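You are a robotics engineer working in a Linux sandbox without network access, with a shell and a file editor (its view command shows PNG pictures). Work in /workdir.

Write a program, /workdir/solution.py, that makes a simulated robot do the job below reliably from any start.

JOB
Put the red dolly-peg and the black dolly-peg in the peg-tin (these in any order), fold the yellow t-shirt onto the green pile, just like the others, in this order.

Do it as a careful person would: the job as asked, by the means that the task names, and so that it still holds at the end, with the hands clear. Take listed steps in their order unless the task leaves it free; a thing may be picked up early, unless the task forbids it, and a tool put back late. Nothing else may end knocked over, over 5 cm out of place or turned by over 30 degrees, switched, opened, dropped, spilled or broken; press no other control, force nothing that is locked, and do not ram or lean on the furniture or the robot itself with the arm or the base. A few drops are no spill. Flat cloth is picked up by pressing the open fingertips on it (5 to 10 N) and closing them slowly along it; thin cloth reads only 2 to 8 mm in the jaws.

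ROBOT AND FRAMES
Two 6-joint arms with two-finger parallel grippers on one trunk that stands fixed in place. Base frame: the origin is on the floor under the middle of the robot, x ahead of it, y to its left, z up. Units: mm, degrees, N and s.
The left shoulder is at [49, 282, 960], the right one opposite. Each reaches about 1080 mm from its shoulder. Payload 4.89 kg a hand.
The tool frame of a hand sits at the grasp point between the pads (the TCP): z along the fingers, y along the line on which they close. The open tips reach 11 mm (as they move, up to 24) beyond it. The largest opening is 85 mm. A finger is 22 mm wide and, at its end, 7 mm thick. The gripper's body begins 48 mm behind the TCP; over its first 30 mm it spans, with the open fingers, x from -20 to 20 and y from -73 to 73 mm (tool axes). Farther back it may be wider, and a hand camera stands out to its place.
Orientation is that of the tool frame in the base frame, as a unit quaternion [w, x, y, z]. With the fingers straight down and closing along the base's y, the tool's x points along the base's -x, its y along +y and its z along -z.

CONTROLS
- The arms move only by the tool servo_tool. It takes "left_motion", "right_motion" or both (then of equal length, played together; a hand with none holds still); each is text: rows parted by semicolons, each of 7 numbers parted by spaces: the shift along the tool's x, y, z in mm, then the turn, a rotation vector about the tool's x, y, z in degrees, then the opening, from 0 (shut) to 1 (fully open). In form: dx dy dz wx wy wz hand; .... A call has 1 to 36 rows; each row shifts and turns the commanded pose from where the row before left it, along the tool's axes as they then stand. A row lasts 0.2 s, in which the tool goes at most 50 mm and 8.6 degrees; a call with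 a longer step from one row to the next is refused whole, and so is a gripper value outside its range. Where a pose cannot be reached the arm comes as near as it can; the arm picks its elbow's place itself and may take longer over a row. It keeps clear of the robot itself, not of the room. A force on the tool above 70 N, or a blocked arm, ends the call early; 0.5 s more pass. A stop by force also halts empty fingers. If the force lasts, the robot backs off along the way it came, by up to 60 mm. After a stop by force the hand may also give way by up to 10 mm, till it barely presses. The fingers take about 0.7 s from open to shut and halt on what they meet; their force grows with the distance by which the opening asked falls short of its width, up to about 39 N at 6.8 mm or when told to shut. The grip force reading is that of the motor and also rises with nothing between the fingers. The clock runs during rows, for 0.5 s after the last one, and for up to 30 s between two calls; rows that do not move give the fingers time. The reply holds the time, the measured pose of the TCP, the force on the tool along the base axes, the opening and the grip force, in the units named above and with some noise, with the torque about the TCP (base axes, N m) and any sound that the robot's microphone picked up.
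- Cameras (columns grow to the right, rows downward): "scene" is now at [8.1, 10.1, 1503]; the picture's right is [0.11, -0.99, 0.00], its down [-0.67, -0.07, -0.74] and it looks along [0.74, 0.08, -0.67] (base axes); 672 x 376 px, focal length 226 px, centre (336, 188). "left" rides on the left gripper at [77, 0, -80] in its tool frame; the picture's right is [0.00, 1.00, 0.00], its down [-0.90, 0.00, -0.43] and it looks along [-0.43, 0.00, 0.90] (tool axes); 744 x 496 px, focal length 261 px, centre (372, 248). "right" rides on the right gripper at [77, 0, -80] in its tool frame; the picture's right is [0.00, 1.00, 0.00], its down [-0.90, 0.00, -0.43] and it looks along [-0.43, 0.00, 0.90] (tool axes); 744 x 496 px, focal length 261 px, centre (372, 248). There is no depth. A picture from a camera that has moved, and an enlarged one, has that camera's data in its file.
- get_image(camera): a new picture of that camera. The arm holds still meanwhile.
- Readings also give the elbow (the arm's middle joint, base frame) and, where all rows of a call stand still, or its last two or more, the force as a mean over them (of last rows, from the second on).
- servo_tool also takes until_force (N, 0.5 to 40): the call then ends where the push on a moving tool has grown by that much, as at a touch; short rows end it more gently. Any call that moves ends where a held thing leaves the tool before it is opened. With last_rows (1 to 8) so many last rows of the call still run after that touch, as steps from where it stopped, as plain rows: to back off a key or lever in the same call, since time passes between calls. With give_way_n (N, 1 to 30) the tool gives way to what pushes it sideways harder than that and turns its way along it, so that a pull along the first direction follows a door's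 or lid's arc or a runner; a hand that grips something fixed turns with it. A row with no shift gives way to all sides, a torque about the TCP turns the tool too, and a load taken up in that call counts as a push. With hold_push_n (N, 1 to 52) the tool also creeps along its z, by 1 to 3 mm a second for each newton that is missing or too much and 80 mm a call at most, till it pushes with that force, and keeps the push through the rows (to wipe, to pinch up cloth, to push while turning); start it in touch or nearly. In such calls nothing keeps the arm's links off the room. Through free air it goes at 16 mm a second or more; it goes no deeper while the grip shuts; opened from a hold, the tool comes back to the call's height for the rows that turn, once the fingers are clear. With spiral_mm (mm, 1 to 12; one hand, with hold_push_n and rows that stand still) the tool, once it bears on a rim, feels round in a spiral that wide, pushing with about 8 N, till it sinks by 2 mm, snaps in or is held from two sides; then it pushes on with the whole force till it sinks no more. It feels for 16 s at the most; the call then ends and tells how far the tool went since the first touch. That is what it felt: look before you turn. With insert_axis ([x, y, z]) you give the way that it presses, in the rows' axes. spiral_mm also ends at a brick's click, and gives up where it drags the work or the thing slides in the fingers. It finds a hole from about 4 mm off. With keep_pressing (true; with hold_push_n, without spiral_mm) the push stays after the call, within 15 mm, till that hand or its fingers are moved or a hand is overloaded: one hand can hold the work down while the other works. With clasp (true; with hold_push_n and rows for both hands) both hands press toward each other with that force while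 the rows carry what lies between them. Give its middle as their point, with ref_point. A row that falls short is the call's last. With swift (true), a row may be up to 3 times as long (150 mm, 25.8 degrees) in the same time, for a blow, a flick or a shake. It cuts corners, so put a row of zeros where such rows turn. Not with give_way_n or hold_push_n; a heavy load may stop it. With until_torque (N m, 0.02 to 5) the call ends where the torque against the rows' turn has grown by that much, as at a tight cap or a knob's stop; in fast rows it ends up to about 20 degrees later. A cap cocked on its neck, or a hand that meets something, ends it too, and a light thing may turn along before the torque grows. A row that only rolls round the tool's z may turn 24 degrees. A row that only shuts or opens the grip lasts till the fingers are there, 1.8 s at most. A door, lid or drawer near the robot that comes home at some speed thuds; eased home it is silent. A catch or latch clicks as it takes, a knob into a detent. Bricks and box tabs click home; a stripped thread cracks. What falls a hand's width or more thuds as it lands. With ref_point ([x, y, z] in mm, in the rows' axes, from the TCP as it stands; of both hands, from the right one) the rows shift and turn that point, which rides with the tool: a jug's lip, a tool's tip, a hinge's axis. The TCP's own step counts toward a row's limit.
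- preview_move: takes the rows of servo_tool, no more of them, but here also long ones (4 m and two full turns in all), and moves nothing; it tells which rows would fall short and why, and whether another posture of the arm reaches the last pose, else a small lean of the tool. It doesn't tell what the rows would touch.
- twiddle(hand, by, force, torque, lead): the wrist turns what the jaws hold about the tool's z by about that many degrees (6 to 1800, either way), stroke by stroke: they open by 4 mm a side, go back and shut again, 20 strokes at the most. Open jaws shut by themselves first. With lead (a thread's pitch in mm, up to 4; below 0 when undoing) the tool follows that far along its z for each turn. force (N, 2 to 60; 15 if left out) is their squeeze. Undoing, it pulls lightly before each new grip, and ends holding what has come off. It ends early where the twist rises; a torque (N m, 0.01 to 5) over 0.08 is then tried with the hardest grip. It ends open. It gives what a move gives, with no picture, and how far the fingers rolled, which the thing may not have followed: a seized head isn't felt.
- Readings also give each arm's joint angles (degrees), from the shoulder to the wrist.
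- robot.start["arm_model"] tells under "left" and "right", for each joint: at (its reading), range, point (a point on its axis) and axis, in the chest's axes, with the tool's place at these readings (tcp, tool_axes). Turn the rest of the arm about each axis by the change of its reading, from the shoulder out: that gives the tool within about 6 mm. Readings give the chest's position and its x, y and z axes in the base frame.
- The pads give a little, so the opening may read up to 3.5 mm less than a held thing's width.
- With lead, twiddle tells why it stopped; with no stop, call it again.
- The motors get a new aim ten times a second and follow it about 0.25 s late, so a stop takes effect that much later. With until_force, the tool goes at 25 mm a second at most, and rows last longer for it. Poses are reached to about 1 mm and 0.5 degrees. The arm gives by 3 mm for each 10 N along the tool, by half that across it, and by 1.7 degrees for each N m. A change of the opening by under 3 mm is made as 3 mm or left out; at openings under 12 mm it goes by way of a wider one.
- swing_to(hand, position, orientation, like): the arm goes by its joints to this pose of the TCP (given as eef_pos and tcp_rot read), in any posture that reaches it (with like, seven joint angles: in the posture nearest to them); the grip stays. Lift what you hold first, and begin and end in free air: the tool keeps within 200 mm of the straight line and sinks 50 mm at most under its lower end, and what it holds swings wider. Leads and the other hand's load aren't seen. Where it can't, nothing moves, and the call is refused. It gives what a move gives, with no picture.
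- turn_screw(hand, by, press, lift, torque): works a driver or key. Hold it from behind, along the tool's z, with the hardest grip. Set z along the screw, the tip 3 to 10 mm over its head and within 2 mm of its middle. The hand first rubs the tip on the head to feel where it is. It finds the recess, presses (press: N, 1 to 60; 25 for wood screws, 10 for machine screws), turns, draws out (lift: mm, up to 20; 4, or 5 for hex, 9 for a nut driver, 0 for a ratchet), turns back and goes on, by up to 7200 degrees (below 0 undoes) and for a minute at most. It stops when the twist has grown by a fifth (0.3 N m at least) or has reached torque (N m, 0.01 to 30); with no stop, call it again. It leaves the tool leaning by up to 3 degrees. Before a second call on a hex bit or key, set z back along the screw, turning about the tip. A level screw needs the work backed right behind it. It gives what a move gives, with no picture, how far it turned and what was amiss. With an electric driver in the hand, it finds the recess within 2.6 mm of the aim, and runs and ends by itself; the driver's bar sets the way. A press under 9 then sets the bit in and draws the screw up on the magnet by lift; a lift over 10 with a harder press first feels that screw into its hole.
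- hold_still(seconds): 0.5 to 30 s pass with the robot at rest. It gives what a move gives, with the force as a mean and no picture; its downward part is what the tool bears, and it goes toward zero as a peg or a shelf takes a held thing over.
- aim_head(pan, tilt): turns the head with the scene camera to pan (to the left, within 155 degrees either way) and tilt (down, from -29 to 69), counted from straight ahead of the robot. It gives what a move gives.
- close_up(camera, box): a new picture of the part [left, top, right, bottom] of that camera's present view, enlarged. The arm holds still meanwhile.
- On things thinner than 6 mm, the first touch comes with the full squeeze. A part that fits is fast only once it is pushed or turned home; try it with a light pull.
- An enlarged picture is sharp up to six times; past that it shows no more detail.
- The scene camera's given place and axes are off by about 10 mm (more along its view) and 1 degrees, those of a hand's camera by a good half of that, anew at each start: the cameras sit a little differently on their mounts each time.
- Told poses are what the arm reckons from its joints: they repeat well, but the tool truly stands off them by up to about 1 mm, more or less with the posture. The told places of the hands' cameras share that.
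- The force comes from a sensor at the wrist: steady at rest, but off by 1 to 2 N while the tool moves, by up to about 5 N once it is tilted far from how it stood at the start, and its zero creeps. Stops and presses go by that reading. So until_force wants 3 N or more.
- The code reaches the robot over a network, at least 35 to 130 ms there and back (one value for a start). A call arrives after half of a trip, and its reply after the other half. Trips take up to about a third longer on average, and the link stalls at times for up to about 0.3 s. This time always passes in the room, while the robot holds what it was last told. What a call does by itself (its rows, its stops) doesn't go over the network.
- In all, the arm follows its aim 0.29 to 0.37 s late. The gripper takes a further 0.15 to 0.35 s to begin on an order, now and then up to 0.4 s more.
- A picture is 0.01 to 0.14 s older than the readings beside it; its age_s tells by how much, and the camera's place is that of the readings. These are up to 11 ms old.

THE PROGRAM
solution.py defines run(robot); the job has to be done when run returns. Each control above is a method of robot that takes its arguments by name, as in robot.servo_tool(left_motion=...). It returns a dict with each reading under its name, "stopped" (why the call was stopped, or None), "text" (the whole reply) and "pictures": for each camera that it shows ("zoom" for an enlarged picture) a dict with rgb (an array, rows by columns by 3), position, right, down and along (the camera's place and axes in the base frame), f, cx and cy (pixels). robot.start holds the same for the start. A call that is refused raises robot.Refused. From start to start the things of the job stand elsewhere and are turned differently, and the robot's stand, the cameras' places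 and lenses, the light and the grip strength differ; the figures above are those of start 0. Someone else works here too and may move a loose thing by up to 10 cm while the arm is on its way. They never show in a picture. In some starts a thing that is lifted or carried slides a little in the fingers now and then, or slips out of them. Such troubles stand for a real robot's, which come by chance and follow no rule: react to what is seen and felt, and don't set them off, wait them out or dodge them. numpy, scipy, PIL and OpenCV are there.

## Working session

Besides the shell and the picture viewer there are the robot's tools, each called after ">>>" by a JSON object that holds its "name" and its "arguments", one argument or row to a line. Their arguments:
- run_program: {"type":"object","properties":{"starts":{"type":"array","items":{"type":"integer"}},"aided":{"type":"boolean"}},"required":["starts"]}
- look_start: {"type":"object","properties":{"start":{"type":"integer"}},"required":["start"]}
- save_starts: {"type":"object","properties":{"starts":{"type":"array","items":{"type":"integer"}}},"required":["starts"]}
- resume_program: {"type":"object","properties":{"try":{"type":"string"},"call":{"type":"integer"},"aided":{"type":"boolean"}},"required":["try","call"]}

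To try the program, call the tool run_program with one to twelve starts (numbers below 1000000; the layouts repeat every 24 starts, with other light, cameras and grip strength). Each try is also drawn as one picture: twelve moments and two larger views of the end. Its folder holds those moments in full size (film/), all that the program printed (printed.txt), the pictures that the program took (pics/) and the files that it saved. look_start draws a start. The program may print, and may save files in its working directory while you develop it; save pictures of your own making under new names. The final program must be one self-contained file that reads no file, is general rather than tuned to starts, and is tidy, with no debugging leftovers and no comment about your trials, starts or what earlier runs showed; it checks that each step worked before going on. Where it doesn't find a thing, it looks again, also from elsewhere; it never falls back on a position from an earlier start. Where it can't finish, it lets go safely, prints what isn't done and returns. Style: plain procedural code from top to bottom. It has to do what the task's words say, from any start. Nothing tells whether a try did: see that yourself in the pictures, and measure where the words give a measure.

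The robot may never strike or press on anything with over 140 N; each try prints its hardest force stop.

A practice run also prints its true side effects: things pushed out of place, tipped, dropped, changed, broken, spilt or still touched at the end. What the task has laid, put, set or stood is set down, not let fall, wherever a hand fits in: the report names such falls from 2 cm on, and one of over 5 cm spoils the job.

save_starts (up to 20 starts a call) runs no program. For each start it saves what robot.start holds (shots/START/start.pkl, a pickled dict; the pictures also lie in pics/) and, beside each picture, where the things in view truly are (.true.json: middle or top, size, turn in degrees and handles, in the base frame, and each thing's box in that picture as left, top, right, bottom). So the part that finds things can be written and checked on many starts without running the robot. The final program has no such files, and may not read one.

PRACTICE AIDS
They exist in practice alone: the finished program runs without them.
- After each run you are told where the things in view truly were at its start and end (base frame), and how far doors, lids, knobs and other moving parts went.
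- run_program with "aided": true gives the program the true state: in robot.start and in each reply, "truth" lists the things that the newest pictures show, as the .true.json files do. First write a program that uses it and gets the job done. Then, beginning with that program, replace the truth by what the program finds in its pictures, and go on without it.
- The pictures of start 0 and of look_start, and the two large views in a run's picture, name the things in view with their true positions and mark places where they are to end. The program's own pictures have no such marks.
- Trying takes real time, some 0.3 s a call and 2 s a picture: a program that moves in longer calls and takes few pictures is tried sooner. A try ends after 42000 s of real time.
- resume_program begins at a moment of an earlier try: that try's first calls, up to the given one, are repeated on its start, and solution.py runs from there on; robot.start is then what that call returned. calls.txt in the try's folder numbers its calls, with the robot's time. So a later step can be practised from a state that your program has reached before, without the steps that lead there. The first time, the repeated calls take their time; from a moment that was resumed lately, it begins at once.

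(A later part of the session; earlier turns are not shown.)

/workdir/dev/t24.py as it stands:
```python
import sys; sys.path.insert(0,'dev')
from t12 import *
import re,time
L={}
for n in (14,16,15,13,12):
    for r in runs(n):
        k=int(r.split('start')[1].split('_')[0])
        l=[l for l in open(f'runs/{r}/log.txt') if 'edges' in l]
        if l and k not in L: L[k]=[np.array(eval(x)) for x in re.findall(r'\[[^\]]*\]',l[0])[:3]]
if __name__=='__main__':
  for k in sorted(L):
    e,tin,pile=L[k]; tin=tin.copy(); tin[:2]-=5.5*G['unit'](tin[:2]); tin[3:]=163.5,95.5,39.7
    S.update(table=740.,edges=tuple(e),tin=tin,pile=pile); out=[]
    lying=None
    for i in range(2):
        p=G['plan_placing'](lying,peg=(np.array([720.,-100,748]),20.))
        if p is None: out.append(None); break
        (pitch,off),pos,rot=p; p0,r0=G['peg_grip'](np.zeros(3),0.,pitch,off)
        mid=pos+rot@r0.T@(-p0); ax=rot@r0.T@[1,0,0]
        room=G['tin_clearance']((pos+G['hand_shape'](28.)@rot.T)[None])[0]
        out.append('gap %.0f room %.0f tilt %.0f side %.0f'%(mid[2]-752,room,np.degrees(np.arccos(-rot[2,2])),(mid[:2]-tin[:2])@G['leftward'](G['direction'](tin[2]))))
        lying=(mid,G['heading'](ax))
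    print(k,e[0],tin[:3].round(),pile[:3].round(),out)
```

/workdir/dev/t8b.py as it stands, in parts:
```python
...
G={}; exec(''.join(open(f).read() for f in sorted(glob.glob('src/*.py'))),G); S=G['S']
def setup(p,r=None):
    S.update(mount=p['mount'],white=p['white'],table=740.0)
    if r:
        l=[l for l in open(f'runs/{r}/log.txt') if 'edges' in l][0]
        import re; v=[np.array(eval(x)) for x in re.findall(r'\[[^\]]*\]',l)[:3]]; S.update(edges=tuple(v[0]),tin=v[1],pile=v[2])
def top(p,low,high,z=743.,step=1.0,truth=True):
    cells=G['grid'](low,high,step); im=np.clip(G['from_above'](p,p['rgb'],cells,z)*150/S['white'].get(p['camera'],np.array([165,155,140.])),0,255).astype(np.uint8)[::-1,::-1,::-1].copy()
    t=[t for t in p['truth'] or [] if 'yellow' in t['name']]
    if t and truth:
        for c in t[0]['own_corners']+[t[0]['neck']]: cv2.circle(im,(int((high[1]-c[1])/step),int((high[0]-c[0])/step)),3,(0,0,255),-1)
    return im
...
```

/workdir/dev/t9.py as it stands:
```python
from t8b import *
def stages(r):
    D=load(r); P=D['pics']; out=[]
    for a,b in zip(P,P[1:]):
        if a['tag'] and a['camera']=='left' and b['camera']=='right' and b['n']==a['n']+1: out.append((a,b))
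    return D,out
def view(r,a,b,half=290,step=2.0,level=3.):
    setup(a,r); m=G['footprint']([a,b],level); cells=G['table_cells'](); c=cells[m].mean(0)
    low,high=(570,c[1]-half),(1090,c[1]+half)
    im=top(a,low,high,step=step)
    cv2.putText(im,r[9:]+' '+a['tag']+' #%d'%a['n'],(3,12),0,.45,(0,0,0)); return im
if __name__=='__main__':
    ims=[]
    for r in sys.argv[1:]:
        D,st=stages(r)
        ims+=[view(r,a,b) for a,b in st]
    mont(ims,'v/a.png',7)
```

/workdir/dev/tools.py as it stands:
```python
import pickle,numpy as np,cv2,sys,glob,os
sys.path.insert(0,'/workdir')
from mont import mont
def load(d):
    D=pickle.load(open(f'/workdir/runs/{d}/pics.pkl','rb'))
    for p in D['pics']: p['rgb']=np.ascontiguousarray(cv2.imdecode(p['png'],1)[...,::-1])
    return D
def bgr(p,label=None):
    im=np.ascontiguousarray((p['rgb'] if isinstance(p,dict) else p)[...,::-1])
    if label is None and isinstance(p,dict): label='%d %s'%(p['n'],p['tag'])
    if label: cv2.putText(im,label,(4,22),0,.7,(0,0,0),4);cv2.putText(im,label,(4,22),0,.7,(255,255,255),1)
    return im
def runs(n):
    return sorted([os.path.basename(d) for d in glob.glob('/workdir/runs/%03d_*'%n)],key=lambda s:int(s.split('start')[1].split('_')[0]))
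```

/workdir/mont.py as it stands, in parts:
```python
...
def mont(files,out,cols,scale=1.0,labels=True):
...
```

```bash
cd /workdir && for d in runs/017_start* runs/016_start*; do echo == $d; grep -E "^   (pull|top|packet|neat)" $d/log.txt | cut -c1-220; done; cat dev/t28.py; cat dev/t29.py; cat dev/t18.py
```

```text
== runs/017_start0
   pull [580.1, -10.4, 0.7, 0.0, 423.2, 177.0] [572.9, -10.5, 0.6, 0.0, 417.4, 176.1] [-30.0, -20.0]
   top [572.9, -10.5, 0.6, 0.0, 417.4, 176.1] [577.0, -10.5] {'right': ([956.0, -73.0], 64, 15, 0), 'left': ([966.0, 63.0], -62, 20, 0)}
   packet [747.9, -4.8, 181.7, 0.0, 190.3, 182.4] [73.0, 21.0, 19.0, 15.0, 78.0]
   pull [590.8, -6.8, 2.2, 0.0, 423.5, 169.3] [572.1, 4.3, -0.1, 0.0, 420.6, 169.6] [-26.0, -14.0]
   top [572.1, 4.3, -0.1, 0.0, 420.6, 169.6] [577.0, 4.3] {'right': ([968.0, -65.0], 63, 20, 0), 'left': ([964.0, 71.0], -68, 20, 0)}
   packet [754.8, 8.4, 181.7, 0.0, 197.1, 174.5] [34.0, 68.0, 19.0, -8.0, 78.0]
   packet [754.5, 8.2, 181.5, 0.0, 194.5, 174.8] [36.0, 66.0, 16.0, -7.0, 78.0]
   neat [[-4.0, -6.0], [-4.0, -2.0]] [-19.0, 28.0, 37.0, 78.0] 1
   neat [[2.0, -14.0], [-11.0, -3.0]] [18.0, 72.0, 79.0, 78.0] 1
== runs/017_start12
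   pull [586.1, 7.1, 0.3, 0.0, 420.3, 173.0] [572.0, 8.8, -0.1, 0.0, 418.6, 171.5] [-22.0, -18.0]
   top [572.0, 8.8, -0.1, 0.0, 418.6, 171.5] [577.0, 8.8] {'right': ([964.0, -61.0], 68, 20, 0), 'left': ([972.0, 79.0], -63, 20, 0)}
   packet [755.6, 21.9, 184.7, 0.0, 194.7, 181.4] [30.0, 27.0, 52.0, 4.0, 78.0]
   packet [755.4, 21.6, 184.5, 0.0, 196.2, 181.0] [31.0, 29.0, 50.0, 4.0, 78.0]
   neat [[-3.0, -1.0], [2.0, -11.0]] [18.0, 56.0, 57.0, 78.0] -1
   neat [[-6.0, -7.0], [6.0, -8.0]] [48.0, 41.0, 70.0, 73.0] 2
== runs/017_start13
   pull [587.9, -5.8, 1.4, 0.0, 422.9, 177.6] [568.7, -3.2, 0.8, 0.0, 425.5, 177.1] [-20.0, -18.0]
   top [568.7, -3.2, 0.8, 0.0, 425.5, 177.1] [577.0, -3.1] {'right': ([968.0, -68.0], 64, 20, 0), 'left': ([974.0, 76.0], -62, 20, 0)}
   packet [759.8, -4.6, 179.3, 0.0, 189.4, 183.7] [7.0, 13.0, 8.0, 23.0, 73.0]
   packet [759.0, -3.9, 179.6, 0.0, 187.7, 184.4] [11.0, 9.0, 4.0, 21.0, 73.0]
   neat [[3.0, -1.0], [3.0, 0.0]] [27.0, 3.0, 28.0, 68.0] 0
   neat [[7.0, -4.0], [11.0, 3.0]] [88.0, 18.0, 84.0, 73.0] -7
== runs/017_start16
   pull [585.6, 23.3, -0.6, 0.0, 430.4, 188.1] [582.0, 15.6, 1.1, 0.0, 412.0, 188.2] [-6.0, -6.0]
   top [582.0, 15.6, 1.1, 0.0, 412.0, 188.2] [577.0, 15.5] {'right': ([964.0, -46.0], 64, 20, 0), 'left': ([964.0, 92.0], -62, 15, 0)}
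   packet [759.9, 17.0, 179.9, 0.0, 176.1, 194.3] [6.0, 49.0, 1.0, 48.0, 78.0]
   packet [759.7, 16.4, 179.7, 0.0, 178.1, 194.9] [7.0, 53.0, 3.0, 49.0, 78.0]
   neat [[9.0, -5.0], [9.0, -4.0]] [72.0, 24.0, 84.0, 73.0] 1
   neat [[11.0, -14.0], [4.0, -8.0]] [84.0, 72.0, 100.0, 73.0] -2
== runs/017_start19
   pull [585.8, 114.4, 2.1, 0.0, 425.6, 177.2] [572.4, 120.2, 1.5, 0.0, 421.8, 176.1] [-20.0, -22.0]
   top [572.4, 120.2, 1.5, 0.0, 421.8, 176.1] [577.0, 120.4] {'right': ([966.0, 60.0], 65, 35, 0), 'left': ([964.0, 202.0], -66, 10, 0)}
   packet [755.4, 129.0, 182.1, 0.0, 194.9, 182.0] [31.0, 23.0, 23.0, 18.0, 83.0]
   packet [755.3, 129.2, 182.3, 0.0, 195.2, 181.8] [31.0, 25.0, 26.0, 16.0, 83.0]
   neat [[3.0, -1.0], [2.0, -1.0]] [20.0, 6.0, 21.0, 78.0] 3
   neat [[5.0, -9.0], [-1.0, 1.0]] [35.0, 44.0, 34.0, 78.0] 1
== runs/017_start2
   pull [583.1, -0.1, -0.8, 0.0, 421.3, 186.1] [570.9, -6.0, 0.4, 0.0, 421.0, 185.3] [-18.0, -20.0]
   top [570.9, -6.0, 0.4, 0.0, 421.0, 185.3] [577.0, -5.9] {'right': ([962.0, -73.0], 68, 20, 0), 'left': ([970.0, 69.0], -63, 20, 0)}
   packet [759.2, 0.3, 181.6, 0.0, 191.0, 191.2] [10.0, 30.0, 18.0, 43.0, 78.0]
   packet [759.2, 0.6, 181.4, 0.0, 192.1, 191.1] [10.0, 30.0, 16.0, 52.0, 73.0]
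   neat [[6.0, -0.0], [7.0, -10.0]] [52.0, 49.0, 58.0, 73.0] 1
== runs/017_start21
   pull [580.8, -9.2, 359.4, 0.0, 422.2, 180.7] [576.1, -14.5, 0.0, 0.0, 416.3, 181.1] [-12.0, -12.0]
   top [576.1, -14.5, 0.0, 0.0, 416.3, 181.1] [577.0, -14.5] {'right': ([954.0, -85.0], 68, 15, 0), 'left': ([970.0, 61.0], -63, 20, 0)}
   packet [757.4, -11.3, 180.2, 0.0, 181.3, 186.9] [20.0, 5.0, 2.0, 19.0, 73.0]
   packet [756.2, -11.5, 180.0, 0.0, 180.3, 186.9] [27.0, 6.0, 0.0, 18.0, 73.0]
   neat [[5.0, 2.0], [2.0, -4.0]] [36.0, 21.0, 30.0, 73.0] -2
   neat [[5.0, -4.0], [3.0, -8.0]] [42.0, 39.0, 53.0, 68.0] -2
== runs/017_start22
   pull [630.0, 45.1, 0.5, 0.0, 424.0, 176.0] [620.5, 45.5, 0.7, 0.0, 422.6, 177.7] [-20.0, -18.0]
   top [620.5, 45.5, 0.7, 0.0, 422.6, 177.7] [625.0, 45.5] {'right': ([1012.0, -22.0], 54, 35, 0), 'left': ([1012.0, 128.0], -52, 25, 0)}
   packet [779.4, 37.6, 177.3, 0.0, 180.2, 188.4] [164.0, 14.0, 30.0, 53.0, 73.0]
== runs/017_start23
   pull [586.8, 35.5, -1.3, 0.0, 423.3, 180.0] [576.7, 26.3, 0.6, 0.0, 416.7, 177.9] [-12.0, -12.0]
   top [576.7, 26.3, 0.6, 0.0, 416.7, 177.9] [577.0, 26.3] {'right': ([958.0, -42.0], 64, 20, 0), 'left': ([966.0, 104.0], -62, 15, 0)}
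   packet [751.8, 32.5, 181.7, 0.0, 178.5, 184.9] [51.0, 6.0, 19.0, 15.0, 83.0]
   packet [752.8, 32.3, 181.8, 0.0, 179.5, 185.1] [46.0, 6.0, 20.0, 17.0, 83.0]
   neat [[-0.0, 4.0], [1.0, -9.0]] [31.0, 46.0, 23.0, 83.0] 0
   neat [[5.0, 3.0], [-1.0, -10.0]] [35.0, 50.0, 30.0, 78.0] -1
== runs/017_start6
   pull [583.9, -2.4, 2.8, 0.0, 423.8, 181.5] [570.5, 11.4, 0.2, 0.0, 417.1, 180.2] [-22.0, -20.0]
   top [570.5, 11.4, 0.2, 0.0, 417.1, 180.2] [575.0, 11.4] {'right': ([948.0, -60.0], 68, 15, 0), 'left': ([964.0, 86.0], -68, 20, 0)}
   packet [751.2, 12.1, 180.0, 0.0, 191.3, 187.9] [43.0, 11.0, 0.0, 35.0, 78.0]
   packet [750.2, 12.3, 180.0, 0.0, 192.2, 188.0] [49.0, 12.0, 0.0, 34.0, 73.0]
== runs/017_start7
   pull [588.2, 4.5, 2.8, 0.0, 423.6, 174.1] [569.8, 15.0, 0.8, 0.0, 421.0, 174.8] [-20.0, -24.0]
   top [569.8, 15.0, 0.8, 0.0, 421.0, 174.8] [577.0, 15.1] {'right': ([956.0, -50.0], 69, 20, 0), 'left': ([968.0, 94.0], -67, 20, 0)}
   packet [754.8, 16.4, 178.9, 0.0, 192.6, 182.4] [35.0, 21.0, 13.0, 22.0, 83.0]
   packet [755.2, 17.3, 179.2, 0.0, 194.3, 181.8] [32.0, 25.0, 9.0, 22.0, 83.0]
   neat [[8.0, -2.0], [0.0, -1.0]] [61.0, 9.0, 38.0, 78.0] 2
   neat [[6.0, -15.0], [10.0, 12.0]] [93.0, 74.0, 72.0, 73.0] 6
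== runs/017_start9
   pull [586.3, -1.3, 1.0, 0.0, 424.2, 180.7] [574.3, 2.7, 0.3, 0.0, 418.4, 181.1] [-14.0, -14.0]
   top [574.3, 2.7, 0.3, 0.0, 418.4, 181.1] [577.0, 2.7] {'right': ([966.0, -63.0], 63, 20, 0), 'left': ([964.0, 77.0], -68, 20, 0)}
   packet [757.4, 1.5, 179.7, 0.0, 181.9, 188.5] [20.0, 15.0, 4.0, 34.0, 68.0]
   packet [757.4, 1.7, 179.7, 0.0, 183.7, 188.4] [20.0, 14.0, 3.0, 35.0, 73.0]
   neat [[5.0, -4.0], [4.0, -4.0]] [35.0, 22.0, 40.0, 78.0] 3
   neat [[-0.0, -13.0], [16.0, -3.0]] [124.0, 67.0, 73.0, 78.0] 4
== runs/016_start10
   pull [587.5, 12.9, 1.9, 0.0, 436.1, 181.4] [582.0, 22.1] 148.2 {'right': ([594.0, -53.0], 92, 0), 'left': ([592.0, 75.0], -88, 0)}
   top [574.1, 19.9, 0.2, 0.0, 433.7, 180.5] [582.0, 20.0] 243.4 {'right': ([974.0, -45.0], 63, 25, 0), 'left': ([972.0, 87.0], -68, 20, 0)}
   packet True [731.7, 22.0, 182.6, 0.0, 166.9, 187.9] 0
== runs/016_start11
   pull [589.9, -0.6, 0.4, 0.0, 418.9, 178.4] [582.0, 1.2] 148.6 {'right': ([598.0, -65.0], 90, 0), 'left': ([592.0, 61.0], -90, 0)}
   top [576.4, -1.5, 0.5, 0.0, 412.8, 179.1] [572.0, -1.5] 236.7 {'right': ([966.0, -63.0], 64, 20, 0), 'left': ([962.0, 69.0], -67, 20, 0)}
   packet True [719.7, 3.8, 181.6, 0.0, 146.8, 193.0] 0
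== runs/016_start12
   pull [588.7, 11.8, 1.8, 0.0, 421.8, 177.3] [582.0, 20.4] 148.4 {'right': ([598.0, -55.0], 92, 0), 'left': ([592.0, 75.0], -88, 0)}
   top [566.7, 17.5, 0.4, 0.0, 421.4, 175.3] [577.0, 17.6] 240.1 {'right': ([964.0, -45.0], 63, 20, 0), 'left': ([974.0, 87.0], -63, 20, 0)}
   packet True [724.7, 22.6, 181.7, 0.0, 161.0, 180.8] 0
== runs/016_start14
   pull [638.0, -3.1, 2.6, 0.0, 427.0, 168.1] [630.0, 9.6] 156.8 {'right': ([646.0, -69.0], 93, 0), 'left': ([642.0, 59.0], -87, 0)}
   top [620.2, 7.4, 0.7, 0.0, 422.7, 168.6] [625.0, 7.4] 281.5 {'right': ([1016.0, -55.0], 59, 35, 0), 'left': ([1018.0, 79.0], -52, 30, 0)}
   packet False [801.9, 9.2, 180.7, 0.0, 190.8, 181.9] 624
== runs/016_start15
   pull [589.8, -5.6, 0.3, 0.0, 425.5, 179.8] [582.0, -4.3] 148.2 {'right': ([596.0, -73.0], 90, 0), 'left': ([594.0, 61.0], -90, 0)}
   top [573.7, -5.0, -0.6, 0.0, 426.5, 179.3] [577.0, -5.1] 249.4 {'right': ([976.0, -77.0], 67, 25, 0), 'left': ([982.0, 57.0], -64, 25, 0)}
   packet True [766.3, -10.7, 178.2, 0.0, 201.4, 185.5] 638
== runs/016_start17
   pull [586.0, 2.7, 2.6, 0.0, 429.6, 184.6] [582.0, 15.7] 148.1 {'right': ([594.0, -63.0], 93, 0), 'left': ([590.0, 63.0], -87, 0)}
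   top [573.1, 11.3, 1.2, 0.0, 420.4, 184.5] [577.0, 11.4] 240.2 {'right': ([970.0, -47.0], 69, 25, 0), 'left': ([970.0, 87.0], -67, 20, 0)}
   packet True [731.6, 23.7, 185.4, 0.0, 171.5, 188.8] 0
== runs/016_start18
   pull [587.2, -8.8, 362.3, 0.0, 422.0, 176.8] [582.0, 2.6] 147.4 {'right': ([592.0, -75.0], 92, 0), 'left': ([588.0, 59.0], -88, 0)}
   top [574.7, -2.3, 1.3, 0.0, 420.0, 175.9] [577.0, -2.2] 236.9 {'right': ([960.0, -59.0], 69, 20, 0), 'left': ([970.0, 73.0], -62, 20, 0)}
   packet True [718.1, 10.2, 186.0, 0.0, 153.2, 182.9] 0
== runs/016_start20
   pull [588.0, -5.5, 2.7, 0.0, 423.5, 181.1] [582.0, 7.7] 148.4 {'right': ([594.0, -73.0], 93, 0), 'left': ([594.0, 55.0], -87, 0)}
   top [588.0, 4.4, 1.6, 0.0, 404.4, 183.7] [577.0, 4.1] 239.4 {'right': ([968.0, -51.0], 60, 20, 0), 'left': ([964.0, 85.0], -66, 20, 0)}
   packet True [725.1, 4.3, 180.6, 0.0, 138.2, 196.8] 0
== runs/016_start22
   pull [624.8, 1.1, 2.0, 0.0, 416.0, 175.3] [590.0, 10.8] 153.5 {'right': ([626.0, -66.0], 92, 0), 'left': ([626.0, 66.0], -88, 0)}
   top [621.7, 6.7, 2.6, 0.0, 380.8, 174.7] [625.0, 6.8] 249.7 {'right': ([982.0, -42.0], 61, 25, 0), 'left': ([978.0, 90.0], -60, 20, 0)}
   packet True [760.4, 21.8, 186.4, 0.0, 163.0, 178.2] 0
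== runs/016_start3
   pull [588.2, 2.5, 362.9, 0.0, 421.0, 178.9] [582.0, 16.8] 148.4 {'right': ([598.0, -61.0], 93, 0), 'left': ([592.0, 69.0], -87, 0)}
   top [574.8, 8.5, 2.6, 0.0, 418.1, 179.7] [577.0, 8.6] 243.0 {'right': ([972.0, -39.0], 66, 25, 0), 'left': ([970.0, 95.0], -65, 20, 0)}
   packet True [724.9, 20.5, 184.4, 0.0, 164.2, 185.5] 0
== runs/016_start4
   pull [593.4, -11.7, 3.5, 0.0, 426.6, 176.0] [588.0, 5.3] 149.1 {'right': ([600.0, -79.0], 93, 0), 'left': ([596.0, 49.0], -87, 0)}
   top [572.8, 4.7, 1.1, 0.0, 427.3, 175.2] [577.0, 4.8] 243.2 {'right': ([972.0, -53.0], 69, 25, 0), 'left': ([972.0, 79.0], -62, 20, 0)}
   packet True [762.0, 4.5, 179.9, 0.0, 192.3, 181.6] 604
== runs/016_start8
   pull [588.0, -3.2, 361.6, 0.0, 422.4, 183.2] [576.0, 4.7] 153.4 {'right': ([596.0, -63.0], 92, 0), 'left': ([590.0, 61.0], -88, 0)}
   top [571.1, -0.1, 1.6, 0.0, 420.0, 182.4] [577.0, 0.1] 243.0 {'right': ([970.0, -55.0], 60, 20, 0), 'left': ([972.0, 77.0], -61, 20, 0)}
   packet True [725.0, 1.3, 179.9, 0.0, 161.0, 187.4] 0
import re,glob,numpy as np,sys
rows=[]
for f in sorted(glob.glob('runs/01[5-9]_*/log.txt')+glob.glob('runs/02*/log.txt')):
    last=None;act=None;tag=''
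    for l in open(f):
        if l.startswith('   =='): tag=l.split()[1]
        if l.startswith(('   cage','   push')): act=l.strip()
        if l.startswith('   pile'):
            m=eval(l[l.index('] [')+2:])
            if len(m)<2: continue
            m=sorted(m,key=lambda t:-t[0][2]); est=eval(re.findall(r'\[[^\]]*\]',l)[0])
            a=np.radians(m[0][1]+90); d=np.subtract(m[1][0],m[0][0])[:2]; loc=np.array([d@[np.cos(a),np.sin(a)],d@[-np.sin(a),np.cos(a)]])
            rel=np.r_[loc,(m[1][1]-m[0][1]+180)%360-180]
            if last is not None and act:
                w=act.split(); face=round(((float(w[3])-last[1][2])%360)/90)%4 if w[0]=='cage' else -1
                rows.append((f[5:-8],tag,act[:48],face,(rel-last[0]).round(),rel.round()))
            last=rel,est;act=None
for r in rows:
    if r[3]>=0 and (len(sys.argv)>1 or r[1]=='home'): print(*r)
from t12 import *
# the yellow outline against the true pose of the upper green shirt, after laying and at the end
ims=[]
for r in runs(int(sys.argv[1])):
    D,st=stages(r)
    home=[i for i,s in enumerate(st) if s[0]['tag']=='home']
    if not home: continue
    out=[]
    for a,b in (st[home[0]-1] if home[0] else None,st[home[-1]]):
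        setup(a,r); seen=G['describe']([a,b],14.,42.)
        g=sorted([t for t in (a['truth'] or [])+(b['truth'] or []) if 'folded' in t['name']],key=lambda t:-t['centre'][2])
        if not g or g[0]['centre'][2]<765: out.append('no truth'); continue
        lie=[*g[0]['centre'][:2],g[0]['yaw']+90,0.]; loc=G['to_shirt'](lie,seen['outline'])
        mid=loc[np.abs(loc[:,0])<60]; fold=np.median(mid[mid[:,1]<0,1])
        y=[t for t in b['truth'] if 'yellow' in t['name']][0]
        out.append('%s %s fold %d c %s neck %s'%(loc.min(0).round(),loc.max(0).round(),fold,G['to_shirt'](lie,np.array(y['centre'][:2])).round(),G['to_shirt'](lie,np.array(y['neck'][:2])).round()))
        im=[]
        for p in (a,b):
            c=np.array(lie[:2]); low,high=c-170,c+169.99; t=top(p,low,high,z=786.,step=.85,truth=False)
            for pts,col in ((G['to_table'](lie,[(94.5*i,114.5*j) for i,j in ((1,1),(1,-1),(-1,-1),(-1,1))]),(255,0,0)),(seen['outline'],(0,0,255))):
                cv2.polylines(t,[((high-pts)[:,::-1]/.85).astype(np.int32)],True,col,1)
            cv2.putText(t,r[4:]+' '+p['tag']+' '+p['camera'],(3,12),0,.45,(0,0,0)); im.append(t)
        if r.split('start')[1] in sys.argv[2:]: ims+=im
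    print(r,g and g[0].get('size')); [print('    ',o) for o in out]
mont(ims,'v/a.png',4)
from t9 import *
ims=[]; tags=sys.argv[2].split(',')
for r in runs(int(sys.argv[1])):
    D,st=stages(r)
    for a,b in [s for s in st if s[0]['tag'] in tags]: ims.append(view(r,a,b,step=1.7))
mont(ims,'v/a.png',5)
```

```bash
cd /workdir && awk '/== top/{f=1} f{print} /== shake/{exit}' runs/017_start22/log.txt | cut -c1-330; echo; awk '/== top/{f=1} f{print} /== fetch/{exit}' runs/017_start21/log.txt | cut -c1-330; cat dev/t9.py dev/t12.py; cat dev/t25.py
```

```text
   == top
   top [620.5, 45.5, 0.7, 0.0, 422.6, 177.7] [625.0, 45.5] {'right': ([1012.0, -22.0], 54, 35, 0), 'left': ([1012.0, 128.0], -52, 25, 0)}
#155 t=325.8 real 7 rows 6 {'swift': True} l [1006.1, 138.7, 834.0] F[0.1, 0.7, 1.2] w35.6 g0 r [999.9, -36.5, 833.1] F[-0.8, -0.6, 1.7] w36.0 g0 
#156 t=334.9 real 301 rows 14  l [1006.2, 138.9, 769.7] F[-0.6, -1.8, 6.8] w4.3 g5 r [999.4, -37.4, 769.2] F[-1.3, -0.4, 8.4] w3.6 g8 
#157 t=337.3 real 106 rows 2  l [1006.0, 138.5, 770.2] F[0.1, -0.1, 2.9] w3.2 g41 r [999.1, -37.4, 770.3] F[-0.7, 0.2, 2.3] w2.3 g41 
#158 t=338.6 real 63 rows 3  r [999.8, -36.6, 770.9] F[-0.5, -1.1, 1.6] w45.5 g0 
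#159 t=343.4 real 183 rows 11  r [999.0, -36.8, 768.7] F[-1.9, 0.9, 8.6] w3.6 g41 
#160 t=349.0 real 180 rows 21  l [551.4, 151.9, 842.4] F[2.5, 1.1, 0.2] w28.1 g0 r [549.0, -70.6, 853.3] F[-1.4, -0.6, 1.8] w28.4 g0 
#161 t=351.4 real 49 rows 8 {'swift': True} l [778.8, 199.7, 1129.4] F[-0.7, 0.3, 0.2] w84.8 g0 r [776.8, -102.9, 1131.1] F[-1.0, 0.2, 0.0] w85.1 g0 
#162 get_image left {'centre': [689, 45, 750], 'top_z': 777, 'own_corners': [[625, 29, 726], [623, 73, 740], [675, 133, 751], [654, -3, 750]], 'lies_open': 0.26, 'neck': [609, 58, 693]}
#163 get_image right {'centre': [689, 45, 750], 'top_z': 777, 'own_corners': [[625, 29, 726], [623, 73, 740], [675, 133, 751], [654, -3, 750]], 'lies_open': 0.26, 'neck': [609, 58, 693]}
   face 550 [-5.9, 63.0] [26.0, 30.0]
   packet [779.4, 37.6, 177.3, 0.0, 180.2, 188.4] [164.0, 14.0, 30.0, 53.0, 73.0]
   == shake

   == top
   top [576.1, -14.5, 0.0, 0.0, 416.3, 181.1] [577.0, -14.5] {'right': ([954.0, -85.0], 68, 15, 0), 'left': ([970.0, 61.0], -63, 20, 0)}
#134 t=266.3 real 11 rows 6 {'swift': True} l [966.6, 69.0, 835.5] F[-0.3, -2.0, -0.9] w38.4 g0 r [951.6, -94.7, 832.7] F[-0.6, 0.8, 0.4] w37.5 g0 
#135 t=275.9 real 377 rows 14  l [966.0, 69.0, 769.7] F[-1.3, -2.4, 4.8] w4.5 g23 r [951.8, -94.6, 769.9] F[-1.1, 1.8, 8.0] w4.5 g8 
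#136 t=279.2 real 151 rows 2  r [950.9, -94.7, 770.4] F[-0.1, 0.9, 3.0] w3.6 g22 
#137 t=285.1 real 225 rows 21  l [508.1, 88.8, 830.1] F[-0.7, -3.1, -1.0] w27.6 g0 r [510.9, -107.8, 832.5] F[-0.8, 0.3, 1.8] w28.5 g0 
#138 t=287.5 real 39 rows 8 {'swift': True} l [729.9, 137.3, 1130.9] F[-0.8, -0.9, -0.1] w85.2 g0 r [729.2, -166.9, 1129.7] F[0.3, -0.3, 0.4] w85.2 g0 
#139 get_image left {'centre': [659, -10, 754], 'top_z': 776, 'own_corners': [[576, -54, 743], [580, 6, 751], [644, 39, 749], [639, -59, 749]], 'lies_open': 0.27, 'neck': [563, 9, 726]}
#140 get_image right {'centre': [659, -10, 754], 'top_z': 776, 'own_corners': [[576, -54, 743], [580, 6, 751], [644, 39, 749], [639, -59, 749]], 'lies_open': 0.27, 'neck': [563, 9, 726]}
   face 611 [-4.9, 58.9] [26.0, 30.0]
   packet [757.4, -11.3, 180.2, 0.0, 181.3, 186.9] [20.0, 5.0, 2.0, 19.0, 73.0]
   == fetch
from t8b import *
def stages(r):
    D=load(r); P=D['pics']; out=[]
    for a,b in zip(P,P[1:]):
        if a['tag'] and a['camera']=='left' and b['camera']=='right' and b['n']==a['n']+1: out.append((a,b))
    return D,out
def view(r,a,b,half=290,step=2.0,level=3.):
    setup(a,r); m=G['footprint']([a,b],level); cells=G['table_cells'](); c=cells[m].mean(0)
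    low,high=(570,c[1]-half),(1090,c[1]+half)
    im=top(a,low,high,step=step)
    cv2.putText(im,r[9:]+' '+a['tag']+' #%d'%a['n'],(3,12),0,.45,(0,0,0)); return im
if __name__=='__main__':
    ims=[]
    for r in sys.argv[1:]:
        D,st=stages(r)
        ims+=[view(r,a,b) for a,b in st]
    mont(ims,'v/a.png',7)
from t9 import *
import re
def fine(r,a,b,level,pile=None,size=340,cam=1):
    setup(a,r); m=G['footprint']([a,b],level); c=G['table_cells']()[m]; c=(c.max(0)+c.min(0))/2
    low,high=c-size/2,c+size/2-.01
    im=top((a,b)[cam],low,high,z=740+level,step=.85)
    if pile is not None:
        pts=G['to_table']([*pile[:3],0],[(94.5*i,114.5*j+7) for i,j in ((1,1),(1,-1),(-1,-1),(-1,1))])
        cv2.polylines(im,[((high-pts)[:,::-1]/.85).astype(np.int32)],True,(255,0,0),1)
    cv2.putText(im,r[4:]+' '+a['tag']+' #%d'%a['n'],(3,12),0,.45,(0,0,0)); return im
def pile_at(r,n):
    p=None
    for l in open(f'runs/{r}/log.txt'):
        if l.startswith('#%d '%n): return p
        if l.startswith('   pile'): p=np.array(eval(re.findall(r'\[[^\]]*\]',l)[0]))
if __name__=='__main__':
    ims=[]
    for r in sys.argv[1:]:
        D,st=stages(r); row=[]
        for a,b in st:
            if a['tag'] in('half','turn'): row.append(fine(r,a,b,12.))
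            if a['tag']=='transfer': row.append(fine(r,a,b,52.,pile_at(r,a['n'])))
        row.append(fine(r,*st[-1],52.))
        p=[p for p in D['pics'] if p['camera']=='scene'][-1]; im=bgr(p,'')[:,120:552]; row.append(cv2.resize(im,(400,400)))
        ims+=(row+[np.zeros_like(row[0])]*5)[:5 if len(row)>4 else 4]
    mont(ims,'v/a.png',5 if len(row)>4 else 4)
from t24 import *
G['say']=lambda *a:0
for k in sorted(L):
    e,tin,pile=L[k]; tin=tin.copy(); tin[:2]-=5.5*G['unit'](tin[:2]); tin[3:]=163.5,95.5,39.7
    pile=pile.copy(); y=max(-435.,e[1]+135)
    if pile[1]>y+35: pile[:2]=min(pile[0],e[0]+190),y
    S.update(table=740.,edges=tuple(e),tin=tin,pile=pile); out=[]
    if tin[1]<-300 and e[0]<600 and k>1: continue
    y0=G['work_middle']()
    for dy in (-15,0,20,45):
        jobs=[G['fold_job'](np.array([e[0]+385,y0+dy+s*73.]),np.array([e[0]-13,y0+dy+s*73.]),22.*s,55.) for s in (-1,1)]
        c,p=G['plan_jobs'](*jobs); out.append((round(y0+dy),round(c) if p else None, p and [round(np.degrees(np.arccos(-r['rotation'][2,2]))) for r in p.values()],p and [round(r['yaw']) for r in p.values()]))
    print(k,e[0],tin[:3].round(),out)
```

```bash
cd /workdir && cat dev/t8b.py | head -60; cat > dev/t30.py <<'E'
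from t9 import *
ims=[]
for r in sys.argv[2:]:
    D,st=stages(r)
    for a,b in [s for s in st if s[0]['tag'] in sys.argv[1].split(',')][:2]:
        setup(a,r); m=G['footprint']([a,b],10.); c=G['table_cells']()[m]; c=(c.max(0)+c.min(0))/2
        for p in (a,b):
            im=top(p,c-240,c+239.99,z=752.,step=1.2); cv2.putText(im,r[4:]+' '+p['tag']+' #%d'%p['n'],(3,12),0,.45,(0,0,0)); ims.append(im)
mont(ims,'v/a.png',4)
E
python3 dev/t30.py pull,top 017_start22 017_start21 016_start14
```

```text
import sys; sys.path.insert(0,'dev')
from tools import *
G={}; exec(''.join(open(f).read() for f in sorted(glob.glob('src/*.py'))),G); S=G['S']
def setup(p,r=None):
    S.update(mount=p['mount'],white=p['white'],table=740.0)
    if r:
        l=[l for l in open(f'runs/{r}/log.txt') if 'edges' in l][0]
        import re; v=[np.array(eval(x)) for x in re.findall(r'\[[^\]]*\]',l)[:3]]; S.update(edges=tuple(v[0]),tin=v[1],pile=v[2])
def top(p,low,high,z=743.,step=1.0,truth=True):
    cells=G['grid'](low,high,step); im=np.clip(G['from_above'](p,p['rgb'],cells,z)*150/S['white'].get(p['camera'],np.array([165,155,140.])),0,255).astype(np.uint8)[::-1,::-1,::-1].copy()
    t=[t for t in p['truth'] or [] if 'yellow' in t['name']]
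    if t and truth:
        for c in t[0]['own_corners']+[t[0]['neck']]: cv2.circle(im,(int((high[1]-c[1])/step),int((high[0]-c[0])/step)),3,(0,0,255),-1)
    return im
if __name__=='__main__':
    ims=[]
    for r in ('008_start3','008_start5','008_start13'):
        D=load(r); ps=[p for p in D['pics'] if p['camera']!='scene'][-2:]
        for p in ps: setup(p); ims.append(top(p,(580,-270),(1100,290)))
        p=[p for p in D['pics'] if p['tag'].startswith('hold') and p['camera']=='left'][-1]; ims.append(bgr(p)[:,92:652])
    mont(ims,'v/a.png',3)
```

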